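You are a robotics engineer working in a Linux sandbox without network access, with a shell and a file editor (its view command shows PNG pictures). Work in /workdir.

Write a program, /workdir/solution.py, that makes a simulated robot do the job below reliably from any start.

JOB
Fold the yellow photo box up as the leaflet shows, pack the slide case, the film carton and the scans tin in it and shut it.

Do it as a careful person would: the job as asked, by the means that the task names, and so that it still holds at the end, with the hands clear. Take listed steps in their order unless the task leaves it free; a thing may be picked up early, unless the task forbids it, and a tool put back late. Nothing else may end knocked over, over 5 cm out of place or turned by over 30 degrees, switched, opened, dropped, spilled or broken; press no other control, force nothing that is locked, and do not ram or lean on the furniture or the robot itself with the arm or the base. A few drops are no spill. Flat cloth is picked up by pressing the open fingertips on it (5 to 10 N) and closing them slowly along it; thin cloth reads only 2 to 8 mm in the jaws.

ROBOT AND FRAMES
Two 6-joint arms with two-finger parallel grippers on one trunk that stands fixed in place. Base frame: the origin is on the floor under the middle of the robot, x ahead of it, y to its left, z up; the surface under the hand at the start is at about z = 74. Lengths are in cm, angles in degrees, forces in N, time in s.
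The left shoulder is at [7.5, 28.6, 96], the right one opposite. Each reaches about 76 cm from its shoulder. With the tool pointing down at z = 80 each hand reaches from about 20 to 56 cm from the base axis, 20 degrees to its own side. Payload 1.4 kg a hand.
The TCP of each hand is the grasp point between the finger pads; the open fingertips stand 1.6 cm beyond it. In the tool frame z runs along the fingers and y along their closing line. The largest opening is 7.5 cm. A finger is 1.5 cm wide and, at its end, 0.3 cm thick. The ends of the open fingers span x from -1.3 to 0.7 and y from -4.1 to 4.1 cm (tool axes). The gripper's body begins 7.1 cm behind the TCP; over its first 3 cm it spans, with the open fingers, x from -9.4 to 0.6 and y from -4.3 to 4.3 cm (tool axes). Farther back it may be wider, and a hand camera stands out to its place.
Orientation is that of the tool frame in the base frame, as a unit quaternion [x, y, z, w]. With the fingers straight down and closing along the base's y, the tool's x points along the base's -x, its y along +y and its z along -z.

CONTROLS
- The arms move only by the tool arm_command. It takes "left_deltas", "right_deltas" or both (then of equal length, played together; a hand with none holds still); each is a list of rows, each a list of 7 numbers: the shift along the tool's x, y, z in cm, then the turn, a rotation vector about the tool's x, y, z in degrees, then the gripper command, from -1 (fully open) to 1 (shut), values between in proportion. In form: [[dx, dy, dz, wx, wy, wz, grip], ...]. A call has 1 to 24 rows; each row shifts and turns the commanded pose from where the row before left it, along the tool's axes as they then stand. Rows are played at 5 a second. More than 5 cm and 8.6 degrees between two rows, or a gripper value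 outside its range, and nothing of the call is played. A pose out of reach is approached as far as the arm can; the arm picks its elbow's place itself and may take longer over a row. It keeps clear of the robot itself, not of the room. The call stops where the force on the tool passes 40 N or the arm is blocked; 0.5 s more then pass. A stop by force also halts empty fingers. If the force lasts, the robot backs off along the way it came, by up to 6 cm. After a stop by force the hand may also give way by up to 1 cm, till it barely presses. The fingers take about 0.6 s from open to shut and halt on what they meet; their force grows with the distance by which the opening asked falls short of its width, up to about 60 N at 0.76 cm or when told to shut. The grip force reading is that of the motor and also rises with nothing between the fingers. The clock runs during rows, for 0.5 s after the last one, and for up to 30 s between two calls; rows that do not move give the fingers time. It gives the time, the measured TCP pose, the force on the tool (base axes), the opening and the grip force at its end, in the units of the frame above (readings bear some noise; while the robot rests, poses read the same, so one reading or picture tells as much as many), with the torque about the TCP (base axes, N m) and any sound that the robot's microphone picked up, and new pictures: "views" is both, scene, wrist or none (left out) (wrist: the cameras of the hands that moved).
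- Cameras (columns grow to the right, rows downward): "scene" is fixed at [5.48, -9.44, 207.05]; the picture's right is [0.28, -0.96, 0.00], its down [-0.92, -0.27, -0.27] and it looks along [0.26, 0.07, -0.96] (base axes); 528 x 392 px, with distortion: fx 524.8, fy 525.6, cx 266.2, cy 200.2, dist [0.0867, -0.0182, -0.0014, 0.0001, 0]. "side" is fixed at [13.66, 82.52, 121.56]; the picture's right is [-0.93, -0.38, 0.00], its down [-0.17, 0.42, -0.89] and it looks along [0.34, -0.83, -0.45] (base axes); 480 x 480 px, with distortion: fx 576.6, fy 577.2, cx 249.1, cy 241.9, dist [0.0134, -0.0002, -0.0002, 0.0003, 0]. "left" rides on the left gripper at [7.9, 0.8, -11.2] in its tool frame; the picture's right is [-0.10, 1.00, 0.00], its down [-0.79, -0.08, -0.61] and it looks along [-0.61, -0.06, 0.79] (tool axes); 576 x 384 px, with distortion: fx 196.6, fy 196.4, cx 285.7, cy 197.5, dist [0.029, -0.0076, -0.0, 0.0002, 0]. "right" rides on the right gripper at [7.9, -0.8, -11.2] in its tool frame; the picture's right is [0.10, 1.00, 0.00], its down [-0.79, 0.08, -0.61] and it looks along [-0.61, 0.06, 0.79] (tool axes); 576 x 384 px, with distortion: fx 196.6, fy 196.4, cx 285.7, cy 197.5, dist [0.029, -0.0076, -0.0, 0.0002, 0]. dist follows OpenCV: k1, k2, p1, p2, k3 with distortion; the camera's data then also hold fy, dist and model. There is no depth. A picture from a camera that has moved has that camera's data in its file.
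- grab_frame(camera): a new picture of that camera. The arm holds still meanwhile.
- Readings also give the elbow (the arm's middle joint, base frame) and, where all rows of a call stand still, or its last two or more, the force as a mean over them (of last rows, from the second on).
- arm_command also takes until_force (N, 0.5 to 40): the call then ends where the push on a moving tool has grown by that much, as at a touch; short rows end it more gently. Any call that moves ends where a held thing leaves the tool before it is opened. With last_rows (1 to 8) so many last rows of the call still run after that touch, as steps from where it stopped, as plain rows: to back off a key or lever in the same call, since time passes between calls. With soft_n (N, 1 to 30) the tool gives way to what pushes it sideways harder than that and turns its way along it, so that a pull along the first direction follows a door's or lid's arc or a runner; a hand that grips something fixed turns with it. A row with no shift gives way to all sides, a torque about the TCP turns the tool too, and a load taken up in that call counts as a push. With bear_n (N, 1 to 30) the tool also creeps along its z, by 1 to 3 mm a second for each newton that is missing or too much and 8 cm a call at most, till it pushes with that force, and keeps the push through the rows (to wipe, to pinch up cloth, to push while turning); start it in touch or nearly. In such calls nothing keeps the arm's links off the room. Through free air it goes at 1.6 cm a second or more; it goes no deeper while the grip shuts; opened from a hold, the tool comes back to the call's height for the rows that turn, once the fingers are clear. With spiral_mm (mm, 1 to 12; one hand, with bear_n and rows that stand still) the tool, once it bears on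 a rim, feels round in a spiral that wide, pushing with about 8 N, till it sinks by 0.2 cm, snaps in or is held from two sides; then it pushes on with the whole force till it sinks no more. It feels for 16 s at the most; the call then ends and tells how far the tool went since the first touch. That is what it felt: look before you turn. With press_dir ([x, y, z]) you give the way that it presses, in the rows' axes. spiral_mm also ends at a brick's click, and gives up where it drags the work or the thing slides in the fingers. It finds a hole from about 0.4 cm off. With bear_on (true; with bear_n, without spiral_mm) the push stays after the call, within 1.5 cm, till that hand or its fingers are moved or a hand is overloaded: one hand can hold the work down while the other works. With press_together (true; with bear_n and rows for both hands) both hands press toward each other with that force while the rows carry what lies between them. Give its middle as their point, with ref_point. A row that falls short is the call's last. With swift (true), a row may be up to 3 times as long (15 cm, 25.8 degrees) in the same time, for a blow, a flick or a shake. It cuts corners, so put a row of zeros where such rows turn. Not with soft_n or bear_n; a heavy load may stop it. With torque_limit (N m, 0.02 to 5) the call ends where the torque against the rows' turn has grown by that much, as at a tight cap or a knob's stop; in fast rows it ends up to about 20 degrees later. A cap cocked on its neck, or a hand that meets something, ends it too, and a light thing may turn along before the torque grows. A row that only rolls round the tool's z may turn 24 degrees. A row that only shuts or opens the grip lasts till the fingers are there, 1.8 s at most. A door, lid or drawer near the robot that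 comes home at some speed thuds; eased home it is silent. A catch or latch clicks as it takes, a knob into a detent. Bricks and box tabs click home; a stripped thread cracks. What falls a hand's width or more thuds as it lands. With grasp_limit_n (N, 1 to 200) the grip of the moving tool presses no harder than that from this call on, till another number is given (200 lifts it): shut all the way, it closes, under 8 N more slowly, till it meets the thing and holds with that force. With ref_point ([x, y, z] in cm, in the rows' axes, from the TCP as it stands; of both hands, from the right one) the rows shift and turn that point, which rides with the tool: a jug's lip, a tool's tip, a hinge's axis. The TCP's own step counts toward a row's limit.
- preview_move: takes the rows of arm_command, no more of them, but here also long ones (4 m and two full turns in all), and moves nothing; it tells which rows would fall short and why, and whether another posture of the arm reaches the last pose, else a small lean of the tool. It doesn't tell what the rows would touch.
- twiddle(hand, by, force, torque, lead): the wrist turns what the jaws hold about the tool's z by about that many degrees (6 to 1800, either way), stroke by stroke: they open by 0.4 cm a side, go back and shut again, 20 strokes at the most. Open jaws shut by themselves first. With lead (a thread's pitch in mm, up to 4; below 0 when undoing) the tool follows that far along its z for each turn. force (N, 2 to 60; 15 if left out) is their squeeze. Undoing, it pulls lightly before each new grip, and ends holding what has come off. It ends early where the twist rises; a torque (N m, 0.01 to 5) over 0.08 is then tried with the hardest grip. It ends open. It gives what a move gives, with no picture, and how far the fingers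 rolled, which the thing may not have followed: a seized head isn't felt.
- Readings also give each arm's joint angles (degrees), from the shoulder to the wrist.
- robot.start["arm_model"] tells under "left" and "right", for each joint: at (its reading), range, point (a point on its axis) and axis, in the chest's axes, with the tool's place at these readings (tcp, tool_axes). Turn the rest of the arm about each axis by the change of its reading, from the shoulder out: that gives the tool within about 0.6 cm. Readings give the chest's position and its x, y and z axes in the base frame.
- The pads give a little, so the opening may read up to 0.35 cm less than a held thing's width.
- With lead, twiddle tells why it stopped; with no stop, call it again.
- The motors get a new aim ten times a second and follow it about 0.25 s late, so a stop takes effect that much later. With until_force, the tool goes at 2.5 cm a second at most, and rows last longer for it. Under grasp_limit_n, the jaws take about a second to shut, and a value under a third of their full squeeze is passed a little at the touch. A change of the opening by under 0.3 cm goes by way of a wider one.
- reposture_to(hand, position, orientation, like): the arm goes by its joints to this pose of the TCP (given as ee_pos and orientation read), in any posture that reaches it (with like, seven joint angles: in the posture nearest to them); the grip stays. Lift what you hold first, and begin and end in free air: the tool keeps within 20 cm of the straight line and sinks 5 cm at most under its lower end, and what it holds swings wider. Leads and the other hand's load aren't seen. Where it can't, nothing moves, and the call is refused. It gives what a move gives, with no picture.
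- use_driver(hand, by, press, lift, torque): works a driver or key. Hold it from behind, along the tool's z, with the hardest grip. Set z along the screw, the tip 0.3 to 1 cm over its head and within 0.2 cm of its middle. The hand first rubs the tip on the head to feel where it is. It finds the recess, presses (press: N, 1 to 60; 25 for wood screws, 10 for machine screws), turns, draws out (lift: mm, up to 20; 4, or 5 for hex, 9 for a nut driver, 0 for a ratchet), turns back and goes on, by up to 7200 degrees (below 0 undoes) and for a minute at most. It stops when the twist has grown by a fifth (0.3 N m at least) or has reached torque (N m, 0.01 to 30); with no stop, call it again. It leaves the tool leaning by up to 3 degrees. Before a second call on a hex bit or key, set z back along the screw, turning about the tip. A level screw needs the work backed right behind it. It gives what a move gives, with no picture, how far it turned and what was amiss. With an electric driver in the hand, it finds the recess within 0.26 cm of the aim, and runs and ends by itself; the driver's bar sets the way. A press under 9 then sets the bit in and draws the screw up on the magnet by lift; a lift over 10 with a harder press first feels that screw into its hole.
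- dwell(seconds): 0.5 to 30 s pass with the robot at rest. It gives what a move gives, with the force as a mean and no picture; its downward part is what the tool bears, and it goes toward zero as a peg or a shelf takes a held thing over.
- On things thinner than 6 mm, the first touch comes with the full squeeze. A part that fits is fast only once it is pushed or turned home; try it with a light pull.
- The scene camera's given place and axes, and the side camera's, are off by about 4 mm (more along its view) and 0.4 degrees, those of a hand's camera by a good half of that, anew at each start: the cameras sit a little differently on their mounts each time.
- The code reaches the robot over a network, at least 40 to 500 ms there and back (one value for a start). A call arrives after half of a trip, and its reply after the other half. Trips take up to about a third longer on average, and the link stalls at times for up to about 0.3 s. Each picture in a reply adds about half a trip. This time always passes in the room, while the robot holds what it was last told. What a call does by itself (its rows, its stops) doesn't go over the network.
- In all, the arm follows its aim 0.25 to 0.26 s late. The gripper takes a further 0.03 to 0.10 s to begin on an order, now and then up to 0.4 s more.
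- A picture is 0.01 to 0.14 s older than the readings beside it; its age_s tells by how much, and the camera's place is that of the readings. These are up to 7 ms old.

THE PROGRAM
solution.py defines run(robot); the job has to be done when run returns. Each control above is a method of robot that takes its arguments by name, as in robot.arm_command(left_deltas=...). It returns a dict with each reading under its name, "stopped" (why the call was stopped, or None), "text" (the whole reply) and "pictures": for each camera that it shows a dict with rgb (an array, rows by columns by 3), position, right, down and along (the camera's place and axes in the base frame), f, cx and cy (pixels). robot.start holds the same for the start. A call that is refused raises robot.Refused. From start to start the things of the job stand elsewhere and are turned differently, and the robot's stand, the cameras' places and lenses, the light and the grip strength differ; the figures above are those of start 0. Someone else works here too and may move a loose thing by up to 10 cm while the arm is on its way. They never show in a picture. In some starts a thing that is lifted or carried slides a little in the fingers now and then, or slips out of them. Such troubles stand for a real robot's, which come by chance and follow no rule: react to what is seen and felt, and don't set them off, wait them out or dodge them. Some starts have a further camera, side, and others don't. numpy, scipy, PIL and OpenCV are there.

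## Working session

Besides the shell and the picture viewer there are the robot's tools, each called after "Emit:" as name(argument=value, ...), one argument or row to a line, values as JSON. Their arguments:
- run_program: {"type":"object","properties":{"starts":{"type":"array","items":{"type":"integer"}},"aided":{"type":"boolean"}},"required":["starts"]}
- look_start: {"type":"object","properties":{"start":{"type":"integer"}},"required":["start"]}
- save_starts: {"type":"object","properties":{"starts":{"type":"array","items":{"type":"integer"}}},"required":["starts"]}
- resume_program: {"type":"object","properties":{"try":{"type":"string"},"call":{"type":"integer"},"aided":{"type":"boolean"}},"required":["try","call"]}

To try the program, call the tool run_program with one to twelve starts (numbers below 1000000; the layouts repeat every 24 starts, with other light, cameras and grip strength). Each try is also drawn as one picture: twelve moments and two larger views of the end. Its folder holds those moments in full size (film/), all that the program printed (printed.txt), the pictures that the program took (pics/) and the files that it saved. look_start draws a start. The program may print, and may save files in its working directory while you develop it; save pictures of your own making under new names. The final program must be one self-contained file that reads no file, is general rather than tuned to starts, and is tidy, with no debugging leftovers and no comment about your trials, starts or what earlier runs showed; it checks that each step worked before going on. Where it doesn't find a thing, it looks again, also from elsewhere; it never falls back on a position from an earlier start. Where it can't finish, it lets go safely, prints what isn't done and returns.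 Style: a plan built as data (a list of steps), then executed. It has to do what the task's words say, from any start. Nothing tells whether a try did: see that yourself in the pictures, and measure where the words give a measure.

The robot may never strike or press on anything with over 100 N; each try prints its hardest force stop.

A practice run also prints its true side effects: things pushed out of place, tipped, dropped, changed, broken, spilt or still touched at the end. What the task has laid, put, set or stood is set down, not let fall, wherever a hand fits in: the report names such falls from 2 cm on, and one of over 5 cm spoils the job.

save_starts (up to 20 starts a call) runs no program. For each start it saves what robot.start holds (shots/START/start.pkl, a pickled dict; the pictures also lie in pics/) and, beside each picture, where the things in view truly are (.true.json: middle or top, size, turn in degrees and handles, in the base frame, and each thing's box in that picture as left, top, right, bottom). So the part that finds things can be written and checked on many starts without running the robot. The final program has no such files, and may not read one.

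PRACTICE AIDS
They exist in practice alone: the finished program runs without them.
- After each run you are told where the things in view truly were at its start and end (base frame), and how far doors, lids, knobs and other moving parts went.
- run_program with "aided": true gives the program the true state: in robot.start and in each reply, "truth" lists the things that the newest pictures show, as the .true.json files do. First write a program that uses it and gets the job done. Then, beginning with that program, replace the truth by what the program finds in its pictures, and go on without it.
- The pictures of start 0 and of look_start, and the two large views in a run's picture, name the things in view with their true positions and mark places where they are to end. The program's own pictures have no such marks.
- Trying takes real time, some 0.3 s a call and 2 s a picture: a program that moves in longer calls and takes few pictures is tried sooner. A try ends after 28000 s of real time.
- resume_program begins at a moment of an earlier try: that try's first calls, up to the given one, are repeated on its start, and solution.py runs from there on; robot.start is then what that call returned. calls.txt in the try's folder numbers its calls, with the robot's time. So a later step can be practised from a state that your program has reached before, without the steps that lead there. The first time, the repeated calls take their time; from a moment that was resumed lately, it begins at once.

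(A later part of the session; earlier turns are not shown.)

Emit:
run_program(
  starts=[102,113,115,166,133,106,116,98,99,119,107,100],
  aided=true,
)

```text
start 102: the program ran to its end; ended at 1010 s after 550 calls; force stops 1, the hardest at 43 N; side effects: none; picture: runs/058_start102/film.png
truly, at the start (base frame, cm): yellow photo box middle [29.7, -3.8, 74.1], turned 17.0 degrees; slide case middle [33.5, -27.7, 75.1], turned -27.0 degrees; yellow photo box inside top [29.6, -3.7, 74.3], turned 17.0 degrees; film carton middle [46.9, -24.9, 75.9], turned -62.0 degrees; scans tin middle [21.1, -28.2, 74.9], turned -25.0 degrees; yellow photo box back wall middle [26.7, 6.0, 74.1], turned to -0.0 degrees (shut 90.0, open 0.0); yellow photo box left side middle [18.8, -7.1, 74.1], turned to -0.0 degrees (shut 90.0, open 0.0); yellow photo box left back ear middle [15.9, 2.7, 74.1], turned to 0.0 degrees (shut 90.0, open 0.0); yellow photo box right side middle [40.5, -0.6, 74.1], turned to -0.0 degrees (shut 90.0, open 0.0); yellow photo box front wall middle [32.7, -13.7, 74.1], turned to -0.0 degrees (shut 90.0, open 0.0); yellow photo box right back ear middle [37.5, 9.2, 74.1], turned to 0.0 degrees (shut 90.0, open 0.0); yellow photo box wall top middle [33.5, -16.6, 74.1], turned to -0.0 degrees (shut 90.0, open 0.0); yellow photo box left front ear middle [21.8, -16.9, 74.1], turned to -0.0 degrees (shut 90.0, open 0.0); yellow photo box lid middle [23.8, 15.4, 74.1], turned to 0.0 degrees (shut 90.0, open 0.0); yellow photo box right front ear middle [43.4, -10.4, 74.1], turned to -0.0 degrees (shut 90.0, open 0.0); yellow photo box inner wall middle [34.4, -19.4, 74.1], turned to -0.0 degrees (shut 90.0, open 0.0)
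truly, at the end (base frame, cm): yellow photo box middle [31.5, 3.6, 74.1], turned 2.0 degrees; slide case middle [27.8, 3.2, 75.4], turned 93.0 degrees; yellow photo box inside top [31.4, 3.7, 74.3], turned 2.0 degrees; film carton middle [34.9, 6.9, 76.2], turned 3.0 degrees; scans tin middle [35.4, 1.0, 75.2], turned 68.0 degrees; yellow photo box back wall middle [31.1, 11.3, 76.8], turned to 88.4 degrees (shut 90.0, open 0.0); yellow photo box left back ear middle [25.4, 10.5, 76.8], turned to 92.6 degrees (shut 90.0, open 0.0); yellow photo box right back ear middle [36.9, 11.1, 76.8], turned to 89.5 degrees (shut 90.0, open 0.0); yellow photo box lid middle [31.4, 4.2, 79.1], turned to 94.2 degrees (shut 90.0, open 0.0); yellow photo box left lid wing middle [23.3, 3.6, 77.1], turned to 91.8 degrees (shut 90.0, open 0.0); yellow photo box wall top middle [31.8, -3.8, 79.5], turned to 77.0 degrees (shut 90.0, open 0.0); yellow photo box left side middle [22.8, 3.2, 76.8], turned to 89.8 degrees (shut 90.0, open 0.0); yellow photo box left front ear middle [26.0, -4.0, 76.8], turned to 89.6 degrees (shut 90.0, open 0.0); yellow photo box front wall middle [31.8, -4.1, 76.8], turned to 89.6 degrees (shut 90.0, open 0.0); yellow photo box right lid wing middle [39.4, 4.3, 77.1], turned to 95.1 degrees (shut 90.0, open 0.0); yellow photo box inner wall middle [31.8, -3.4, 77.0], turned to 102.1 degrees (shut 90.0, open 0.0)
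truly, parts that move: yellow photo box back wall turns from 90 (shut) to 0 (open) degrees: -0 at the start, -1.2 to 90.6 on the way, 88.4 at the end; yellow photo box left side turns from 90 (shut) to 0 (open) degrees: -0 at the start, -0 to 137.6 on the way, 89.8 at the end; yellow photo box left back ear turns from 90 (shut) to 0 (open) degrees: 0 at the start, -5.4 to 168.5 on the way, 92.6 at the end; yellow photo box right side turns from 90 (shut) to 0 (open) degrees: -0 at the start, -0 to 144.7 on the way, 89.6 at the end; yellow photo box front wall turns from 90 (shut) to 0 (open) degrees: -0 at the start, -0.6 to 90.7 on the way, 89.6 at the end; yellow photo box right back ear turns from 90 (shut) to 0 (open) degrees: 0 at the start, -23.6 to 158.9 on the way, 89.5 at the end; yellow photo box wall top turns from 90 (shut) to 0 (open) degrees: -0 at the start, -1.5 to 79.8 on the way, 77 at the end; yellow photo box left front ear turns from 90 (shut) to 0 (open) degrees: -0 at the start, -5.4 to 172 on the way, 89.6 at the end
The box is folded, packed and shut.

start 113: the program ran to its end; ended at 908 s after 514 calls; force stops 2, the hardest at 41 N; side effects: none; picture: runs/058_start113/film.png
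truly, at the start (base frame, cm): yellow photo box middle [32.7, 4.5, 74.1], turned -7.0 degrees; slide case middle [33.1, -20.9, 75.1], turned 145.0 degrees; yellow photo box inside top [32.8, 4.7, 74.3], turned -7.0 degrees; film carton middle [45.0, -25.2, 75.9], turned -173.0 degrees; scans tin middle [29.0, -31.4, 74.9], turned -120.0 degrees; yellow photo box left side middle [21.5, 5.9, 74.1], turned to -0.0 degrees (shut 90.0, open 0.0); yellow photo box back wall middle [34.0, 14.8, 74.1], turned to -0.0 degrees (shut 90.0, open 0.0); yellow photo box left back ear middle [22.8, 16.1, 74.1], turned to 0.0 degrees (shut 90.0, open 0.0); yellow photo box front wall middle [31.5, -5.7, 74.1], turned to -0.0 degrees (shut 90.0, open 0.0); yellow photo box left front ear middle [20.3, -4.3, 74.1], turned to -0.0 degrees (shut 90.0, open 0.0); yellow photo box inner wall middle [30.7, -11.6, 74.1], turned to -0.0 degrees (shut 90.0, open 0.0); yellow photo box wall top middle [31.1, -8.7, 74.1], turned to -0.0 degrees (shut 90.0, open 0.0); yellow photo box right side middle [44.0, 3.1, 74.1], turned to -0.0 degrees (shut 90.0, open 0.0); yellow photo box right back ear middle [45.2, 13.3, 74.1], turned to 0.0 degrees (shut 90.0, open 0.0); yellow photo box lid middle [35.2, 24.5, 74.1], turned to 0.0 degrees (shut 90.0, open 0.0); yellow photo box left lid wing middle [25.1, 26.1, 74.1], turned to 0.0 degrees (shut 90.0, open 0.0)
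truly, at the end (base frame, cm): yellow photo box middle [36.0, 2.2, 74.1], turned 4.0 degrees; slide case middle [32.3, 2.0, 75.4], turned -86.0 degrees; yellow photo box inside top [35.9, 2.3, 74.3], turned 4.0 degrees; film carton middle [39.3, 5.8, 76.2], turned -177.0 degrees; scans tin middle [39.8, -0.2, 75.2], turned 31.0 degrees; yellow photo box left back ear middle [29.7, 9.0, 76.8], turned to 91.1 degrees (shut 90.0, open 0.0); yellow photo box back wall middle [35.4, 9.9, 76.8], turned to 88.1 degrees (shut 90.0, open 0.0); yellow photo box right back ear middle [41.2, 9.9, 76.8], turned to 89.5 degrees (shut 90.0, open 0.0); yellow photo box left front ear middle [30.7, -5.5, 76.8], turned to 89.6 degrees (shut 90.0, open 0.0); yellow photo box wall top middle [36.5, -5.2, 79.5], turned to 80.2 degrees (shut 90.0, open 0.0); yellow photo box lid middle [35.9, 2.8, 79.1], turned to 94.5 degrees (shut 90.0, open 0.0); yellow photo box front wall middle [36.5, -5.5, 76.8], turned to 89.6 degrees (shut 90.0, open 0.0); yellow photo box left lid wing middle [27.8, 2.1, 77.1], turned to 92.9 degrees (shut 90.0, open 0.0); yellow photo box inner wall middle [36.4, -4.8, 77.0], turned to 98.9 degrees (shut 90.0, open 0.0)
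truly, parts that move: yellow photo box left side turns from 90 (shut) to 0 (open) degrees: -0 at the start, -0 to 144.1 on the way, 89.8 at the end; yellow photo box back wall turns from 90 (shut) to 0 (open) degrees: -0 at the start, -0.9 to 90.5 on the way, 88.1 at the end; yellow photo box left back ear turns from 90 (shut) to 0 (open) degrees: 0 at the start, -21.8 to 169.7 on the way, 91.1 at the end; yellow photo box front wall turns from 90 (shut) to 0 (open) degrees: -0 at the start, -0.5 to 90.6 on the way, 89.6 at the end; yellow photo box left front ear turns from 90 (shut) to 0 (open) degrees: -0 at the start, -21.9 to 172 on the way, 89.6 at the end; yellow photo box inner wall turns from 90 (shut) to 0 (open) degrees: -0 at the start, -0 to 127.7 on the way, 98.9 at the end; yellow photo box wall top turns from 90 (shut) to 0 (open) degrees: -0 at the start, -0.9 to 82.1 on the way, 80.2 at the end; yellow photo box right side turns from 90 (shut) to 0 (open) degrees: -0 at the start, -0 to 141.2 on the way, 89.7 at the end
The box is folded, packed and shut.

start 115: the program ran to its end; ended at 1048 s after 681 calls; force stops 3, the hardest at 49 N; side effects: none; picture: runs/058_start115/film.png
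truly, at the start (base frame, cm): yellow photo box middle [31.5, 26.5, 74.1], turned -20.0 degrees; slide case middle [45.9, -14.9, 75.1], turned 17.0 degrees; yellow photo box inside top [31.6, 26.6, 74.3], turned -20.0 degrees; film carton middle [29.2, -4.6, 75.9], turned -76.0 degrees; scans tin middle [54.0, -3.5, 74.9], turned -31.0 degrees; yellow photo box right side middle [42.1, 22.6, 74.1], turned to -0.0 degrees (shut 90.0, open 0.0); yellow photo box right front ear middle [38.6, 12.9, 74.1], turned to -0.0 degrees (shut 90.0, open 0.0); yellow photo box front wall middle [28.0, 16.8, 74.1], turned to -0.0 degrees (shut 90.0, open 0.0); yellow photo box wall top middle [26.9, 14.0, 74.1], turned to -0.0 degrees (shut 90.0, open 0.0); yellow photo box inner wall middle [25.9, 11.2, 74.1], turned to -0.0 degrees (shut 90.0, open 0.0); yellow photo box right back ear middle [45.7, 32.2, 74.1], turned to 0.0 degrees (shut 90.0, open 0.0); yellow photo box back wall middle [35.1, 36.2, 74.1], turned to -0.0 degrees (shut 90.0, open 0.0); yellow photo box left side middle [20.9, 30.4, 74.1], turned to -0.0 degrees (shut 90.0, open 0.0); yellow photo box left front ear middle [17.4, 20.8, 74.1], turned to -0.0 degrees (shut 90.0, open 0.0); yellow photo box left back ear middle [24.5, 40.0, 74.1], turned to 0.0 degrees (shut 90.0, open 0.0); yellow photo box right lid wing middle [48.2, 42.1, 74.1], turned to 0.0 degrees (shut 90.0, open 0.0)
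truly, at the end (base frame, cm): yellow photo box middle [37.5, 5.8, 74.1], turned 7.0 degrees; slide case middle [33.8, 5.6, 75.4], turned 97.0 degrees; yellow photo box inside top [37.5, 5.9, 74.3], turned 7.0 degrees; film carton middle [40.9, 9.4, 76.2], turned -173.0 degrees; scans tin middle [41.3, 3.9, 75.2], turned 37.0 degrees; yellow photo box left back ear middle [31.0, 12.4, 76.8], turned to 89.5 degrees (shut 90.0, open 0.0); yellow photo box back wall middle [36.6, 13.5, 76.8], turned to 87.6 degrees (shut 90.0, open 0.0); yellow photo box right back ear middle [42.4, 13.7, 76.8], turned to 89.5 degrees (shut 90.0, open 0.0); yellow photo box lid middle [37.4, 6.5, 79.5], turned to 92.0 degrees (shut 90.0, open 0.0); yellow photo box left lid wing middle [29.4, 5.2, 77.5], turned to 92.0 degrees (shut 90.0, open 0.0); leaflet middle [65.2, 33.3, 87.3], turned -75.0 degrees; yellow photo box left side middle [28.9, 4.7, 76.8], turned to 89.5 degrees (shut 90.0, open 0.0)
truly, parts that move: yellow photo box right side turns from 90 (shut) to 0 (open) degrees: -0 at the start, -0 to 140 on the way, 89.4 at the end; yellow photo box right front ear turns from 90 (shut) to 0 (open) degrees: -0 at the start, -9 to 164.4 on the way, 89.6 at the end; yellow photo box front wall turns from 90 (shut) to 0 (open) degrees: -0 at the start, -0.2 to 90.6 on the way, 89.6 at the end; yellow photo box wall top turns from 90 (shut) to 0 (open) degrees: -0 at the start, -0.8 to 79.9 on the way, 79.1 at the end; yellow photo box inner wall turns from 90 (shut) to 0 (open) degrees: -0 at the start, -0 to 123 on the way, 100 at the end; yellow photo box right back ear turns from 90 (shut) to 0 (open) degrees: 0 at the start, -9 to 163.5 on the way, 89.5 at the end; yellow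 photo box back wall turns from 90 (shut) to 0 (open) degrees: -0 at the start, -1.2 to 90.5 on the way, 87.6 at the end; yellow photo box left side turns from 90 (shut) to 0 (open) degrees: -0 at the start, -0 to 143.3 on the way, 89.5 at the end
Stopped: the box was not seen. Not done: shut the lid

start 166: the program ran to its end; ended at 1172 s after 613 calls; force stops 1, the hardest at 48 N; side effects: none; picture: runs/058_start166/film.png
truly, at the start (base frame, cm): yellow photo box middle [26.2, 20.7, 74.1], turned 33.0 degrees; slide case middle [50.1, 24.0, 75.1], turned -63.0 degrees; yellow photo box inside top [26.2, 20.8, 74.3], turned 33.0 degrees; film carton middle [57.9, -2.0, 75.9], turned 86.0 degrees; scans tin middle [35.5, -7.1, 74.9], turned 84.0 degrees; yellow photo box right side middle [35.7, 26.8, 74.1], turned to -0.0 degrees (shut 90.0, open 0.0); yellow photo box left front ear middle [22.3, 5.9, 74.1], turned to -0.0 degrees (shut 90.0, open 0.0); yellow photo box right back ear middle [30.2, 35.4, 74.1], turned to 0.0 degrees (shut 90.0, open 0.0); yellow photo box back wall middle [20.6, 29.3, 74.1], turned to -0.0 degrees (shut 90.0, open 0.0); yellow photo box inner wall middle [35.1, 7.0, 74.1], turned to -0.0 degrees (shut 90.0, open 0.0); yellow photo box right front ear middle [41.3, 18.2, 74.1], turned to -0.0 degrees (shut 90.0, open 0.0); yellow photo box front wall middle [31.9, 12.0, 74.1], turned to -0.0 degrees (shut 90.0, open 0.0); yellow photo box wall top middle [33.5, 9.5, 74.1], turned to -0.0 degrees (shut 90.0, open 0.0); yellow photo box left side middle [16.7, 14.5, 74.1], turned to -0.0 degrees (shut 90.0, open 0.0); yellow photo box right lid wing middle [23.7, 43.4, 74.1], turned to 0.0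 degrees (shut 90.0, open 0.0); yellow photo box left back ear middle [11.2, 23.1, 74.1], turned to 0.0 degrees (shut 90.0, open 0.0)
truly, at the end (base frame, cm): yellow photo box middle [27.6, 2.0, 74.1], turned 1.0 degrees; slide case middle [24.1, 2.7, 75.4], turned -90.0 degrees; yellow photo box inside top [27.6, 2.1, 74.3], turned 1.0 degrees; film carton middle [32.0, 5.4, 76.2], turned 1.0 degrees; scans tin middle [31.5, -0.6, 75.2], turned -93.0 degrees; leaflet middle [38.5, 52.1, 87.3], turned -48.0 degrees; yellow photo box back wall middle [27.5, 9.7, 76.8], turned to 88.1 degrees (shut 90.0, open 0.0); yellow photo box left back ear middle [21.8, 9.3, 76.8], turned to 89.5 degrees (shut 90.0, open 0.0); yellow photo box right back ear middle [33.2, 9.4, 76.8], turned to 89.5 degrees (shut 90.0, open 0.0); yellow photo box wall top middle [27.6, -5.4, 79.5], turned to 86.7 degrees (shut 90.0, open 0.0); yellow photo box front wall middle [27.7, -5.7, 76.8], turned to 89.5 degrees (shut 90.0, open 0.0); yellow photo box left front ear middle [21.9, -5.4, 76.8], turned to 89.6 degrees (shut 90.0, open 0.0); yellow photo box inner wall middle [27.6, -5.0, 76.9], turned to 92.5 degrees (shut 90.0, open 0.0); yellow photo box right front ear middle [33.4, -5.3, 76.8], turned to 89.6 degrees (shut 90.0, open 0.0); yellow photo box lid flap middle [27.6, -4.6, 76.6], turned to 85.3 degrees (shut 90.0, open 0.0); yellow photo box lid middle [27.6, 2.7, 79.1], turned to 94.6 degrees (shut 90.0, open 0.0)
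truly, parts that move: yellow photo box right side turns from 90 (shut) to 0 (open) degrees: -0 at the start, -0 to 146.7 on the way, 89.7 at the end; yellow photo box left front ear turns from 90 (shut) to 0 (open) degrees: -0 at the start, -24.3 to 168.5 on the way, 89.6 at the end; yellow photo box right back ear turns from 90 (shut) to 0 (open) degrees: 0 at the start, -27.9 to 155.6 on the way, 89.5 at the end; yellow photo box back wall turns from 90 (shut) to 0 (open) degrees: -0 at the start, -1.4 to 90.5 on the way, 88.1 at the end; yellow photo box inner wall turns from 90 (shut) to 0 (open) degrees: -0 at the start, -0.1 to 106.9 on the way, 92.5 at the end; yellow photo box right front ear turns from 90 (shut) to 0 (open) degrees: -0 at the start, -27.9 to 170.7 on the way, 89.6 at the end; yellow photo box front wall turns from 90 (shut) to 0 (open) degrees: -0 at the start, -0.4 to 90.6 on the way, 89.5 at the end; yellow photo box wall top turns from 90 (shut) to 0 (open) degrees: -0 at the start, -0.9 to 86.9 on the way, 86.7 at the end
The box is folded, packed and shut.

start 133: the program ran to its end; ended at 1058 s after 586 calls; force stops 1, the hardest at 48 N; side effects: none; picture: runs/058_start133/film.png
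truly, at the start (base frame, cm): yellow photo box middle [35.6, 13.9, 74.1], turned 22.0 degrees; slide case middle [28.4, -26.3, 75.1], turned 32.0 degrees; yellow photo box inside top [35.5, 14.0, 74.3], turned 22.0 degrees; film carton middle [29.6, -11.9, 75.9], turned -66.0 degrees; scans tin middle [43.5, -14.7, 74.9], turned -135.0 degrees; yellow photo box back wall middle [31.6, 23.4, 74.1], turned to -0.0 degrees (shut 90.0, open 0.0); yellow photo box right side middle [46.0, 18.2, 74.1], turned to -0.0 degrees (shut 90.0, open 0.0); yellow photo box front wall middle [39.5, 4.3, 74.1], turned to -0.0 degrees (shut 90.0, open 0.0); yellow photo box left side middle [25.1, 9.5, 74.1], turned to -0.0 degrees (shut 90.0, open 0.0); yellow photo box right back ear middle [42.1, 27.6, 74.1], turned to 0.0 degrees (shut 90.0, open 0.0); yellow photo box wall top middle [40.6, 1.5, 74.1], turned to -0.0 degrees (shut 90.0, open 0.0); yellow photo box right front ear middle [49.9, 8.7, 74.1], turned to -0.0 degrees (shut 90.0, open 0.0); yellow photo box left back ear middle [21.2, 19.0, 74.1], turned to 0.0 degrees (shut 90.0, open 0.0); yellow photo box left front ear middle [29.0, 0.1, 74.1], turned to -0.0 degrees (shut 90.0, open 0.0); yellow photo box inner wall middle [41.8, -1.2, 74.1], turned to -0.0 degrees (shut 90.0, open 0.0); yellow photo box lid middle [27.9, 32.5, 74.1], turned to 0.0 degrees (shut 90.0, open 0.0)
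truly, at the end (base frame, cm): yellow photo box middle [33.8, 3.6, 74.1], turned -1.0 degrees; slide case middle [30.0, 3.8, 75.4], turned 90.0 degrees; yellow photo box inside top [33.8, 3.7, 74.3], turned -1.0 degrees; film carton middle [37.1, 7.1, 76.2], turned -2.0 degrees; scans tin middle [37.9, 0.5, 75.2], turned -14.0 degrees; yellow photo box left back ear middle [28.1, 11.0, 76.8], turned to 89.5 degrees (shut 90.0, open 0.0); yellow photo box back wall middle [33.9, 11.3, 76.8], turned to 88.3 degrees (shut 90.0, open 0.0); yellow photo box right back ear middle [39.6, 10.8, 76.8], turned to 89.5 degrees (shut 90.0, open 0.0); yellow photo box wall top middle [33.6, -3.8, 79.5], turned to 89.8 degrees (shut 90.0, open 0.0); yellow photo box lid middle [33.8, 4.2, 79.1], turned to 94.3 degrees (shut 90.0, open 0.0); yellow photo box left lid wing middle [25.6, 4.1, 77.1], turned to 91.7 degrees (shut 90.0, open 0.0); yellow photo box left front ear middle [27.9, -3.7, 76.8], turned to 89.6 degrees (shut 90.0, open 0.0); yellow photo box left side middle [25.1, 3.7, 76.8], turned to 89.7 degrees (shut 90.0, open 0.0); yellow photo box front wall middle [33.6, -4.1, 76.8], turned to 89.5 degrees (shut 90.0, open 0.0)
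truly, parts that move: yellow photo box back wall turns from 90 (shut) to 0 (open) degrees: -0 at the start, -0.7 to 90.6 on the way, 88.3 at the end; yellow photo box right side turns from 90 (shut) to 0 (open) degrees: -0 at the start, -0 to 143.7 on the way, 89.7 at the end; yellow photo box front wall turns from 90 (shut) to 0 (open) degrees: -0 at the start, -0.4 to 90.7 on the way, 89.5 at the end; yellow photo box left side turns from 90 (shut) to 0 (open) degrees: -0 at the start, -0 to 144.4 on the way, 89.7 at the end; yellow photo box right back ear turns from 90 (shut) to 0 (open) degrees: 0 at the start, -21 to 159.6 on the way, 89.5 at the end; yellow photo box wall top turns from 90 (shut) to 0 (open) degrees: -0 at the start, -1 to 90.8 on the way, 89.8 at the end; yellow photo box right front ear turns from 90 (shut) to 0 (open) degrees: -0 at the start, -21 to 171.7 on the way, 89.6 at the end; yellow photo box left back ear turns from 90 (shut) to 0 (open) degrees: 0 at the start, -23.1 to 171.5 on the way, 89.5 at the end
The box is folded, packed and shut.

start 106: the program ran to its end; ended at 1180 s after 517 calls; force stops 1, the hardest at 49 N; side effects: none; picture: runs/058_start106/film.png
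truly, at the start (base frame, cm): yellow photo box middle [26.6, 8.8, 74.1], turned 25.0 degrees; slide case middle [45.0, -20.8, 75.1], turned 179.0 degrees; yellow photo box inside top [26.5, 8.9, 74.3], turned 25.0 degrees; film carton middle [43.8, -12.1, 75.9], turned 99.0 degrees; scans tin middle [21.9, -15.8, 74.9], turned -161.0 degrees; yellow photo box right side middle [36.8, 13.6, 74.1], turned to -0.0 degrees (shut 90.0, open 0.0); yellow photo box front wall middle [30.9, -0.6, 74.1], turned to -0.0 degrees (shut 90.0, open 0.0); yellow photo box right front ear middle [41.1, 4.3, 74.1], turned to -0.0 degrees (shut 90.0, open 0.0); yellow photo box wall top middle [32.2, -3.3, 74.1], turned to -0.0 degrees (shut 90.0, open 0.0); yellow photo box inner wall middle [33.5, -5.9, 74.1], turned to -0.0 degrees (shut 90.0, open 0.0); yellow photo box back wall middle [22.2, 18.1, 74.1], turned to -0.0 degrees (shut 90.0, open 0.0); yellow photo box right back ear middle [32.4, 22.9, 74.1], turned to 0.0 degrees (shut 90.0, open 0.0); yellow photo box left side middle [16.3, 4.0, 74.1], turned to -0.0 degrees (shut 90.0, open 0.0); yellow photo box left front ear middle [20.7, -5.3, 74.1], turned to -0.0 degrees (shut 90.0, open 0.0); yellow photo box left back ear middle [12.0, 13.3, 74.1], turned to 0.0 degrees (shut 90.0, open 0.0); yellow photo box lid middle [18.0, 27.0, 74.1], turned to -0.0 degrees (shut 90.0, open 0.0)
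truly, at the end (base frame, cm): yellow photo box middle [35.2, 5.6, 74.1], turned 4.0 degrees; slide case middle [31.5, 6.1, 75.4], turned -86.0 degrees; yellow photo box inside top [35.2, 5.8, 74.3], turned 4.0 degrees; film carton middle [38.6, 10.4, 76.2], turned -5.0 degrees; scans tin middle [38.7, 4.0, 75.2], turned -8.0 degrees; yellow photo box left back ear middle [29.0, 12.5, 76.8], turned to 90.7 degrees (shut 90.0, open 0.0); yellow photo box back wall middle [34.7, 13.4, 76.8], turned to 88.0 degrees (shut 90.0, open 0.0); yellow photo box right back ear middle [40.4, 13.3, 76.8], turned to 89.5 degrees (shut 90.0, open 0.0); yellow photo box lid middle [35.1, 6.3, 79.1], turned to 94.6 degrees (shut 90.0, open 0.0); yellow photo box left lid wing middle [27.0, 5.5, 77.1], turned to 92.1 degrees (shut 90.0, open 0.0); yellow photo box left side middle [26.5, 5.1, 76.8], turned to 89.7 degrees (shut 90.0, open 0.0); yellow photo box right lid wing middle [43.1, 6.6, 77.1], turned to 95.4 degrees (shut 90.0, open 0.0)
truly, parts that move: yellow photo box right side turns from 90 (shut) to 0 (open) degrees: -0 at the start, -0 to 146.8 on the way, 89.7 at the end; yellow photo box front wall turns from 90 (shut) to 0 (open) degrees: -0 at the start, -0.2 to 90.5 on the way, 89.5 at the end; yellow photo box right front ear turns from 90 (shut) to 0 (open) degrees: -0 at the start, -27.9 to 159.2 on the way, 89.6 at the end; yellow photo box wall top turns from 90 (shut) to 0 (open) degrees: -0 at the start, -0.7 to 84 on the way, 83.7 at the end; yellow photo box inner wall turns from 90 (shut) to 0 (open) degrees: -0 at the start, -0 to 111.1 on the way, 95.5 at the end; yellow photo box back wall turns from 90 (shut) to 0 (open) degrees: -0 at the start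, -0.5 to 90.5 on the way, 88 at the end; yellow photo box right back ear turns from 90 (shut) to 0 (open) degrees: 0 at the start, -27.9 to 155 on the way, 89.5 at the end; yellow photo box left side turns from 90 (shut) to 0 (open) degrees: -0 at the start, -0 to 143.1 on the way, 89.7 at the end
The box is folded, packed and shut.

start 116: the program ran to its end; ended at 938 s after 519 calls; force stops 1, the hardest at 45 N; side effects: none; picture: runs/058_start116/film.png
truly, at the start (base frame, cm): yellow photo box middle [27.5, 11.8, 74.1], turned 0.0 degrees; slide case middle [32.0, -23.7, 75.1], turned -46.0 degrees; yellow photo box inside top [27.5, 12.0, 74.3], turned 0.0 degrees; film carton middle [47.7, 2.4, 75.9], turned 19.0 degrees; scans tin middle [51.7, -17.2, 74.9], turned 168.0 degrees; yellow photo box back wall middle [27.5, 22.2, 74.1], turned to -0.0 degrees (shut 90.0, open 0.0); yellow photo box right side middle [38.8, 11.8, 74.1], turned to -0.0 degrees (shut 90.0, open 0.0); yellow photo box right back ear middle [38.8, 22.1, 74.1], turned to 0.0 degrees (shut 90.0, open 0.0); yellow photo box inner wall middle [27.5, -4.4, 74.1], turned to -0.0 degrees (shut 90.0, open 0.0); yellow photo box left side middle [16.2, 11.8, 74.1], turned to -0.0 degrees (shut 90.0, open 0.0); yellow photo box wall top middle [27.5, -1.5, 74.1], turned to -0.0 degrees (shut 90.0, open 0.0); yellow photo box front wall middle [27.5, 1.5, 74.1], turned to -0.0 degrees (shut 90.0, open 0.0); yellow photo box left back ear middle [16.2, 22.1, 74.1], turned to 0.0 degrees (shut 90.0, open 0.0); yellow photo box lid middle [27.5, 32.0, 74.1], turned to 0.0 degrees (shut 90.0, open 0.0); yellow photo box right front ear middle [38.8, 1.6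, 74.1], turned to -0.0 degrees (shut 90.0, open 0.0); yellow photo box right lid wing middle [37.7, 32.3, 74.1], turned to 0.0 degrees (shut 90.0, open 0.0)
truly, at the end (base frame, cm): yellow photo box middle [34.6, 5.6, 74.1], turned 8.0 degrees; slide case middle [31.6, 4.9, 75.4], turned 99.0 degrees; yellow photo box inside top [34.6, 5.8, 74.3], turned 8.0 degrees; film carton middle [37.6, 9.5, 76.2], turned 8.0 degrees; scans tin middle [38.9, 3.7, 75.2], turned -32.0 degrees; yellow photo box back wall middle [33.5, 13.2, 76.8], turned to 89.5 degrees (shut 90.0, open 0.0); yellow photo box left back ear middle [27.9, 11.8, 76.8], turned to 93.9 degrees (shut 90.0, open 0.0); yellow photo box right back ear middle [39.2, 13.7, 76.8], turned to 89.6 degrees (shut 90.0, open 0.0); yellow photo box lid middle [34.5, 6.2, 79.1], turned to 93.2 degrees (shut 90.0, open 0.0); yellow photo box left lid wing middle [26.5, 4.7, 77.1], turned to 92.9 degrees (shut 90.0, open 0.0); yellow photo box left side middle [26.0, 4.3, 76.8], turned to 89.8 degrees (shut 90.0, open 0.0); yellow photo box right lid wing middle [42.5, 7.1, 77.1], turned to 95.7 degrees (shut 90.0, open 0.0); yellow photo box right side middle [43.2, 6.9, 76.8], turned to 89.6 degrees (shut 90.0, open 0.0)
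truly, parts that move: yellow photo box back wall turns from 90 (shut) to 0 (open) degrees: -0 at the start, -1.2 to 90.6 on the way, 89.5 at the end; yellow photo box right side turns from 90 (shut) to 0 (open) degrees: -0 at the start, -0 to 145.3 on the way, 89.6 at the end; yellow photo box right back ear turns from 90 (shut) to 0 (open) degrees: 0 at the start, -25 to 160.3 on the way, 89.6 at the end; yellow photo box inner wall turns from 90 (shut) to 0 (open) degrees: -0 at the start, -0.1 to 123.6 on the way, 99.1 at the end; yellow photo box left side turns from 90 (shut) to 0 (open) degrees: -0 at the start, -0 to 142.1 on the way, 89.8 at the end; yellow photo box wall top turns from 90 (shut) to 0 (open) degrees: -0 at the start, -1.1 to 81.1 on the way, 80 at the end; yellow photo box front wall turns from 90 (shut) to 0 (open) degrees: -0 at the start, -0.5 to 90.6 on the way, 89.6 at the end; yellow photo box left back ear turns from 90 (shut) to 0 (open) degrees: 0 at the start, -11.6 to 172 on the way, 93.9 at the end
The box is folded, packed and shut.

start 98: the program ran to its end; ended at 1003 s after 504 calls; force stops 0; side effects: none; picture: runs/058_start98/film.png
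truly, at the start (base frame, cm): yellow photo box middle [39.6, 16.5, 74.1], turned 10.0 degrees; slide case middle [30.3, -11.8, 75.1], turned 111.0 degrees; yellow photo box inside top [39.6, 16.6, 74.3], turned 10.0 degrees; film carton middle [42.8, -9.4, 75.9], turned 8.0 degrees; scans tin middle [24.3, -2.4, 74.9], turned -4.0 degrees; yellow photo box left side middle [28.5, 14.5, 74.1], turned to -0.0 degrees (shut 90.0, open 0.0); yellow photo box back wall middle [37.8, 26.6, 74.1], turned to -0.0 degrees (shut 90.0, open 0.0); yellow photo box front wall middle [41.5, 6.3, 74.1], turned to -0.0 degrees (shut 90.0, open 0.0); yellow photo box left back ear middle [26.7, 24.5, 74.1], turned to 0.0 degrees (shut 90.0, open 0.0); yellow photo box left front ear middle [30.3, 4.4, 74.1], turned to -0.0 degrees (shut 90.0, open 0.0); yellow photo box wall top middle [42.0, 3.4, 74.1], turned to -0.0 degrees (shut 90.0, open 0.0); yellow photo box right side middle [50.8, 18.5, 74.1], turned to -0.0 degrees (shut 90.0, open 0.0); yellow photo box inner wall middle [42.5, 0.5, 74.1], turned to -0.0 degrees (shut 90.0, open 0.0); yellow photo box right back ear middle [48.9, 28.6, 74.1], turned to 0.0 degrees (shut 90.0, open 0.0); yellow photo box right front ear middle [52.6, 8.4, 74.1], turned to -0.0 degrees (shut 90.0, open 0.0); yellow photo box lid middle [36.1, 36.3, 74.1], turned to 0.0 degrees (shut 90.0, open 0.0)
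truly, at the end (base frame, cm): yellow photo box middle [35.2, 8.6, 74.1], turned 4.0 degrees; slide case middle [31.3, 9.2, 75.4], turned -85.0 degrees; yellow photo box inside top [35.2, 8.7, 74.3], turned 4.0 degrees; film carton middle [38.5, 12.6, 76.2], turned 3.0 degrees; scans tin middle [39.0, 6.3, 75.2], turned 60.0 degrees; yellow photo box left back ear middle [29.0, 15.6, 76.8], turned to 89.5 degrees (shut 90.0, open 0.0); yellow photo box back wall middle [34.7, 16.3, 76.8], turned to 88.2 degrees (shut 90.0, open 0.0); yellow photo box right back ear middle [40.4, 16.3, 76.8], turned to 89.5 degrees (shut 90.0, open 0.0); yellow photo box lid middle [35.1, 9.2, 79.1], turned to 94.4 degrees (shut 90.0, open 0.0); yellow photo box left lid wing middle [27.0, 8.5, 77.1], turned to 91.1 degrees (shut 90.0, open 0.0); yellow photo box left side middle [26.5, 8.0, 76.8], turned to 89.7 degrees (shut 90.0, open 0.0); yellow photo box right lid wing middle [43.1, 9.5, 77.1], turned to 95.3 degrees (shut 90.0, open 0.0); yellow photo box right side middle [43.8, 9.1, 76.8], turned to 89.7 degrees (shut 90.0, open 0.0)
truly, parts that move: yellow photo box left side turns from 90 (shut) to 0 (open) degrees: -0 at the start, -0 to 136.1 on the way, 89.7 at the end; yellow photo box back wall turns from 90 (shut) to 0 (open) degrees: -0 at the start, -1.9 to 90.5 on the way, 88.2 at the end; yellow photo box front wall turns from 90 (shut) to 0 (open) degrees: -0 at the start, -0.3 to 90.6 on the way, 89.5 at the end; yellow photo box left back ear turns from 90 (shut) to 0 (open) degrees: 0 at the start, -4 to 161.6 on the way, 89.5 at the end; yellow photo box left front ear turns from 90 (shut) to 0 (open) degrees: -0 at the start, -4 to 172 on the way, 89.6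 at the end; yellow photo box wall top turns from 90 (shut) to 0 (open) degrees: -0 at the start, -0.8 to 86.7 on the way, 85.6 at the end; yellow photo box right side turns from 90 (shut) to 0 (open) degrees: -0 at the start, -0 to 152.9 on the way, 89.7 at the end; yellow photo box inner wall turns from 90 (shut) to 0 (open) degrees: -0 at the start, -0.1 to 125.6 on the way, 93.6 at the end
The box is folded, packed and shut.

start 99: the program ran to its end; ended at 1021 s after 555 calls; force stops 0; side effects: none; picture: runs/058_start99/film.png
truly, at the start (base frame, cm): yellow photo box middle [39.9, -0.2, 74.1], turned -16.0 degrees; slide case middle [57.2, -26.7, 75.1], turned 80.0 degrees; yellow photo box inside top [39.9, -0.1, 74.3], turned -16.0 degrees; film carton middle [66.8, -15.3, 75.9], turned 178.0 degrees; scans tin middle [40.9, -25.2, 74.9], turned 67.0 degrees; yellow photo box left side middle [29.0, 2.9, 74.1], turned to -0.0 degrees (shut 90.0, open 0.0); yellow photo box left front ear middle [26.1, -6.9, 74.1], turned to -0.0 degrees (shut 90.0, open 0.0); yellow photo box left back ear middle [31.9, 12.8, 74.1], turned to 0.0 degrees (shut 90.0, open 0.0); yellow photo box front wall middle [37.0, -10.2, 74.1], turned to -0.0 degrees (shut 90.0, open 0.0); yellow photo box back wall middle [42.8, 9.7, 74.1], turned to -0.0 degrees (shut 90.0, open 0.0); yellow photo box wall top middle [36.1, -13.0, 74.1], turned to -0.0 degrees (shut 90.0, open 0.0); yellow photo box inner wall middle [35.3, -15.8, 74.1], turned to -0.0 degrees (shut 90.0, open 0.0); yellow photo box left lid wing middle [35.8, 22.3, 74.1], turned to 0.0 degrees (shut 90.0, open 0.0); yellow photo box right side middle [50.7, -3.4, 74.1], turned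 to -0.0 degrees (shut 90.0, open 0.0); yellow photo box lid middle [45.5, 19.1, 74.1], turned to 0.0 degrees (shut 90.0, open 0.0); yellow photo box right front ear middle [47.8, -13.3, 74.1], turned to -0.0 degrees (shut 90.0, open 0.0)
truly, at the end (base frame, cm): yellow photo box middle [36.8, 4.5, 74.1], turned 2.0 degrees; slide case middle [33.2, 5.0, 75.4], turned 94.0 degrees; yellow photo box inside top [36.8, 4.6, 74.3], turned 2.0 degrees; film carton middle [40.0, 8.1, 76.2], turned -177.0 degrees; scans tin middle [40.9, 2.0, 75.2], turned -50.0 degrees; yellow photo box left back ear middle [30.8, 11.4, 76.8], turned to 93.0 degrees (shut 90.0, open 0.0); yellow photo box back wall middle [36.5, 12.2, 76.8], turned to 89.1 degrees (shut 90.0, open 0.0); yellow photo box right back ear middle [42.3, 12.0, 76.8], turned to 89.6 degrees (shut 90.0, open 0.0); yellow photo box left lid wing middle [28.6, 4.5, 77.1], turned to 90.9 degrees (shut 90.0, open 0.0); yellow photo box lid middle [36.8, 5.0, 79.1], turned to 93.4 degrees (shut 90.0, open 0.0); yellow photo box left side middle [28.2, 4.1, 76.8], turned to 89.8 degrees (shut 90.0, open 0.0)
truly, parts that move: yellow photo box left side turns from 90 (shut) to 0 (open) degrees: -0 at the start, -0 to 140.7 on the way, 89.8 at the end; yellow photo box left front ear turns from 90 (shut) to 0 (open) degrees: -0 at the start, -11.9 to 172 on the way, 89.6 at the end; yellow photo box left back ear turns from 90 (shut) to 0 (open) degrees: 0 at the start, -11.9 to 169.3 on the way, 93 at the end; yellow photo box front wall turns from 90 (shut) to 0 (open) degrees: -0 at the start, -0.4 to 90.6 on the way, 89.5 at the end; yellow photo box back wall turns from 90 (shut) to 0 (open) degrees: -0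 at the start, -1.3 to 90.6 on the way, 89.1 at the end; yellow photo box wall top turns from 90 (shut) to 0 (open) degrees: -0 at the start, -0.8 to 81.9 on the way, 81.1 at the end; yellow photo box inner wall turns from 90 (shut) to 0 (open) degrees: -0 at the start, -0 to 123.4 on the way, 98 at the end; yellow photo box left lid wing turns from 90 (shut) to 0 (open) degrees: 0 at the start, 0 to 157.8 on the way, 90.9 at the end
The box is folded, packed and shut.

start 119: the program ran to its end; ended at 1103 s after 483 calls; force stops 2, the hardest at 42 N; side effects: none; picture: runs/058_start119/film.png
truly, at the start (base frame, cm): yellow photo box middle [32.5, -0.8, 74.1], turned 14.0 degrees; slide case middle [56.9, -18.8, 75.1], turned -174.0 degrees; yellow photo box inside top [32.5, -0.6, 74.3], turned 14.0 degrees; film carton middle [47.0, -29.1, 75.9], turned 121.0 degrees; scans tin middle [26.2, -26.0, 74.9], turned 128.0 degrees; yellow photo box back wall middle [30.1, 9.2, 74.1], turned to -0.0 degrees (shut 90.0, open 0.0); yellow photo box left back ear middle [19.1, 6.5, 74.1], turned to 0.0 degrees (shut 90.0, open 0.0); yellow photo box left side middle [21.5, -3.5, 74.1], turned to -0.0 degrees (shut 90.0, open 0.0); yellow photo box inner wall middle [36.4, -16.6, 74.1], turned to -0.0 degrees (shut 90.0, open 0.0); yellow photo box lid middle [27.7, 18.8, 74.1], turned to 0.0 degrees (shut 90.0, open 0.0); yellow photo box front wall middle [35.0, -10.8, 74.1], turned to -0.0 degrees (shut 90.0, open 0.0); yellow photo box left lid wing middle [17.7, 16.6, 74.1], turned to 0.0 degrees (shut 90.0, open 0.0); yellow photo box right back ear middle [41.0, 11.9, 74.1], turned to 0.0 degrees (shut 90.0, open 0.0); yellow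 photo box right side middle [43.5, 1.9, 74.1], turned to -0.0 degrees (shut 90.0, open 0.0); yellow photo box left front ear middle [24.0, -13.4, 74.1], turned to -0.0 degrees (shut 90.0, open 0.0); yellow photo box wall top middle [35.7, -13.7, 74.1], turned to -0.0 degrees (shut 90.0, open 0.0)
truly, at the end (base frame, cm): yellow photo box middle [34.8, 7.6, 74.1], turned 9.0 degrees; slide case middle [31.1, 7.5, 75.4], turned -80.0 degrees; yellow photo box inside top [34.8, 7.8, 74.3], turned 9.0 degrees; film carton middle [37.9, 11.8, 76.2], turned -171.0 degrees; scans tin middle [38.8, 5.6, 75.2], turned 136.0 degrees; yellow photo box back wall middle [33.6, 15.3, 76.8], turned to 88.2 degrees (shut 90.0, open 0.0); yellow photo box left back ear middle [28.0, 14.0, 76.8], turned to 89.5 degrees (shut 90.0, open 0.0); yellow photo box right back ear middle [39.3, 15.8, 76.8], turned to 89.7 degrees (shut 90.0, open 0.0); yellow photo box lid middle [34.7, 8.3, 79.1], turned to 94.4 degrees (shut 90.0, open 0.0); yellow photo box left lid wing middle [26.7, 6.8, 77.1], turned to 90.6 degrees (shut 90.0, open 0.0); yellow photo box left side middle [26.3, 6.3, 76.8], turned to 89.7 degrees (shut 90.0, open 0.0); yellow photo box right lid wing middle [42.7, 9.3, 77.1], turned to 95.2 degrees (shut 90.0, open 0.0); yellow photo box right side middle [43.4, 9.0, 76.8], turned to 89.7 degrees (shut 90.0, open 0.0)
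truly, parts that move: yellow photo box back wall turns from 90 (shut) to 0 (open) degrees: -0 at the start, -0.7 to 90.5 on the way, 88.2 at the end; yellow photo box left back ear turns from 90 (shut) to 0 (open) degrees: 0 at the start, -3 to 164 on the way, 89.5 at the end; yellow photo box left side turns from 90 (shut) to 0 (open) degrees: -0 at the start, -0 to 136 on the way, 89.7 at the end; yellow photo box inner wall turns from 90 (shut) to 0 (open) degrees: -0 at the start, -0 to 115.8 on the way, 98.7 at the end; yellow photo box lid turns from 90 (shut) to 0 (open) degrees: 0 at the start, -7.5 to 94.4 on the way, 94.4 at the end; yellow photo box front wall turns from 90 (shut) to 0 (open) degrees: -0 at the start, -0.3 to 90.6 on the way, 89.5 at the end; yellow photo box left lid wing turns from 90 (shut) to 0 (open) degrees: 0 at the start, 0 to 162.2 on the way, 90.6 at the end; yellow photo box right back ear turns from 90 (shut) to 0 (open) degrees: 0 at the start, -27.9 to 165.6 on the way, 89.7 at the end
The box is folded, packed and shut.

start 107: the program ran to its end; ended at 1332 s after 593 calls; force stops 1, the hardest at 40 N; side effects: none; picture: runs/058_start107/film.png
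truly, at the start (base frame, cm): yellow photo box middle [47.8, 16.6, 74.1], turned -1.0 degrees; slide case middle [68.3, -18.2, 75.1], turned 107.0 degrees; yellow photo box inside top [47.8, 16.7, 74.3], turned -1.0 degrees; film carton middle [34.5, -28.1, 75.9], turned -120.0 degrees; scans tin middle [49.2, -24.0, 74.9], turned -55.0 degrees; yellow photo box left front ear middle [36.4, 6.4, 74.1], turned to -0.0 degrees (shut 90.0, open 0.0); yellow photo box left side middle [36.5, 16.7, 74.1], turned to -0.0 degrees (shut 90.0, open 0.0); yellow photo box inner wall middle [47.7, 0.3, 74.1], turned to -0.0 degrees (shut 90.0, open 0.0); yellow photo box wall top middle [47.7, 3.2, 74.1], turned to -0.0 degrees (shut 90.0, open 0.0); yellow photo box left back ear middle [36.6, 26.9, 74.1], turned to 0.0 degrees (shut 90.0, open 0.0); yellow photo box front wall middle [47.7, 6.2, 74.1], turned to -0.0 degrees (shut 90.0, open 0.0); yellow photo box back wall middle [47.9, 26.9, 74.1], turned to -0.0 degrees (shut 90.0, open 0.0); yellow photo box left lid wing middle [37.8, 37.1, 74.1], turned to 0.0 degrees (shut 90.0, open 0.0); yellow photo box right front ear middle [59.0, 6.2, 74.1], turned to -0.0 degrees (shut 90.0, open 0.0); yellow photo box right side middle [59.1, 16.5, 74.1], turned to -0.0 degrees (shut 90.0, open 0.0); yellow photo box lid middle [48.0, 36.7, 74.1], turned to 0.0 degrees (shut 90.0, open 0.0)
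truly, at the end (base frame, cm): yellow photo box middle [36.7, 4.9, 74.1], turned 6.0 degrees; slide case middle [33.0, 4.8, 75.4], turned -84.0 degrees; yellow photo box inside top [36.6, 5.0, 74.3], turned 6.0 degrees; film carton middle [39.8, 8.8, 76.2], turned -175.0 degrees; scans tin middle [40.6, 2.7, 75.2], turned 41.0 degrees; yellow photo box left back ear middle [30.2, 11.6, 76.8], turned to 89.8 degrees (shut 90.0, open 0.0); yellow photo box back wall middle [35.9, 12.6, 76.8], turned to 88.3 degrees (shut 90.0, open 0.0); yellow photo box right back ear middle [41.6, 12.8, 76.8], turned to 89.5 degrees (shut 90.0, open 0.0); yellow photo box lid middle [36.6, 5.5, 79.1], turned to 94.4 degrees (shut 90.0, open 0.0); yellow photo box left lid wing middle [28.5, 4.5, 77.1], turned to 90.2 degrees (shut 90.0, open 0.0); yellow photo box left side middle [28.0, 4.0, 76.8], turned to 89.7 degrees (shut 90.0, open 0.0)
truly, parts that move: yellow photo box left front ear turns from 90 (shut) to 0 (open) degrees: -0 at the start, -7.8 to 172 on the way, 89.6 at the end; yellow photo box left side turns from 90 (shut) to 0 (open) degrees: -0 at the start, -0 to 138.4 on the way, 89.7 at the end; yellow photo box inner wall turns from 90 (shut) to 0 (open) degrees: -0 at the start, -0.1 to 123.7 on the way, 99.3 at the end; yellow photo box wall top turns from 90 (shut) to 0 (open) degrees: -0 at the start, -0.9 to 80.6 on the way, 79.8 at the end; yellow photo box left back ear turns from 90 (shut) to 0 (open) degrees: 0 at the start, -7.7 to 170 on the way, 89.8 at the end; yellow photo box front wall turns from 90 (shut) to 0 (open) degrees: -0 at the start, -0.5 to 90.6 on the way, 89.6 at the end; yellow photo box back wall turns from 90 (shut) to 0 (open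) degrees: -0 at the start, -1.2 to 90.6 on the way, 88.3 at the end; yellow photo box left lid wing turns from 90 (shut) to 0 (open) degrees: 0 at the start, 0 to 158.7 on the way, 90.2 at the end
The box is folded, packed and shut.

start 100: the program ran to its end; ended at 1436 s after 760 calls; force stops 0; side effects: none; picture: runs/058_start100/film.png
truly, at the start (base frame, cm): yellow photo box middle [46.4, 6.8, 74.1], turned -10.0 degrees; slide case middle [43.4, -26.5, 75.1], turned -178.0 degrees; yellow photo box inside top [46.4, 7.0, 74.3], turned -10.0 degrees; film carton middle [68.9, -16.6, 75.9], turned 145.0 degrees; scans tin middle [48.6, -15.7, 74.9], turned 83.0 degrees; yellow photo box left side middle [35.3, 8.9, 74.1], turned to -0.0 degrees (shut 90.0, open 0.0); yellow photo box left front ear middle [33.4, -1.2, 74.1], turned to -0.0 degrees (shut 90.0, open 0.0); yellow photo box left back ear middle [37.1, 18.9, 74.1], turned to 0.0 degrees (shut 90.0, open 0.0); yellow photo box inner wall middle [43.5, -9.2, 74.1], turned to -0.0 degrees (shut 90.0, open 0.0); yellow photo box wall top middle [44.0, -6.3, 74.1], turned to -0.0 degrees (shut 90.0, open 0.0); yellow photo box front wall middle [44.5, -3.3, 74.1], turned to -0.0 degrees (shut 90.0, open 0.0); yellow photo box back wall middle [48.3, 17.0, 74.1], turned to -0.0 degrees (shut 90.0, open 0.0); yellow photo box left lid wing middle [40.0, 28.8, 74.1], turned to 0.0 degrees (shut 90.0, open 0.0); yellow photo box lid middle [50.0, 26.6, 74.1], turned to 0.0 degrees (shut 90.0, open 0.0); yellow photo box right front ear middle [55.7, -5.3, 74.1], turned to -0.0 degrees (shut 90.0, open 0.0); yellow photo box right side middle [57.5, 4.8, 74.1], turned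 to -0.0 degrees (shut 90.0, open 0.0)
truly, at the end (base frame, cm): yellow photo box middle [38.4, -24.9, 74.1], turned -29.0 degrees; slide case middle [34.9, -21.8, 75.4], turned -123.0 degrees; yellow photo box inside top [38.5, -24.7, 74.3], turned -29.0 degrees; film carton middle [37.3, -27.4, 77.7], turned -154.0 degrees; scans tin middle [52.0, -37.8, 74.9], turned 67.0 degrees; yellow photo box wall top middle [34.9, -31.3, 79.5], turned to 79.3 degrees (shut 90.0, open 0.0); yellow photo box front wall middle [34.7, -31.6, 76.8], turned to 89.6 degrees (shut 90.0, open 0.0); yellow photo box left front ear middle [29.8, -28.5, 76.9], turned to 89.7 degrees (shut 90.0, open 0.0); yellow photo box inner wall middle [35.1, -31.0, 77.0], turned to 99.8 degrees (shut 90.0, open 0.0); yellow photo box right front ear middle [40.0, -34.1, 76.9], turned to 89.6 degrees (shut 90.0, open 0.0); yellow photo box left side middle [30.8, -20.6, 76.8], turned to 88.6 degrees (shut 90.0, open 0.0); yellow photo box right side middle [46.1, -29.1, 76.8], turned to 88.7 degrees (shut 90.0, open 0.0); yellow photo box left back ear middle [36.8, -15.9, 76.9], turned to 95.1 degrees (shut 90.0, open 0.0); yellow photo box right back ear middle [47.0, -21.3, 76.9], turned to 92.0 degrees (shut 90.0, open 0.0); yellow photo box back wall middle [43.4, -15.9, 74.9], turned to 16.2 degrees (shut 90.0, open 0.0)
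truly, parts that move: yellow photo box left side turns from 90 (shut) to 0 (open) degrees: -0 at the start, -0 to 137.3 on the way, 88.6 at the end; yellow photo box left front ear turns from 90 (shut) to 0 (open) degrees: -0 at the start, -4.8 to 171.3 on the way, 89.7 at the end; yellow photo box left back ear turns from 90 (shut) to 0 (open) degrees: 0 at the start, -4.8 to 170.4 on the way, 95.1 at the end; yellow photo box inner wall turns from 90 (shut) to 0 (open) degrees: -0 at the start, -0 to 126.3 on the way, 99.8 at the end; yellow photo box wall top turns from 90 (shut) to 0 (open) degrees: -0 at the start, -0.8 to 79.9 on the way, 79.3 at the end; yellow photo box front wall turns from 90 (shut) to 0 (open) degrees: -0 at the start, -0.5 to 90.6 on the way, 89.6 at the end; yellow photo box back wall turns from 90 (shut) to 0 (open) degrees: -0 at the start, -1.2 to 59.4 on the way, 16.2 at the end; yellow photo box left lid wing turns from 90 (shut) to 0 (open) degrees: 0 at the start, 0 to 156.5 on the way, 85.6 at the end
Stopped: the film carton is not where it was. Not done: pack the film carton; pack the scans tin; shut the lid
```

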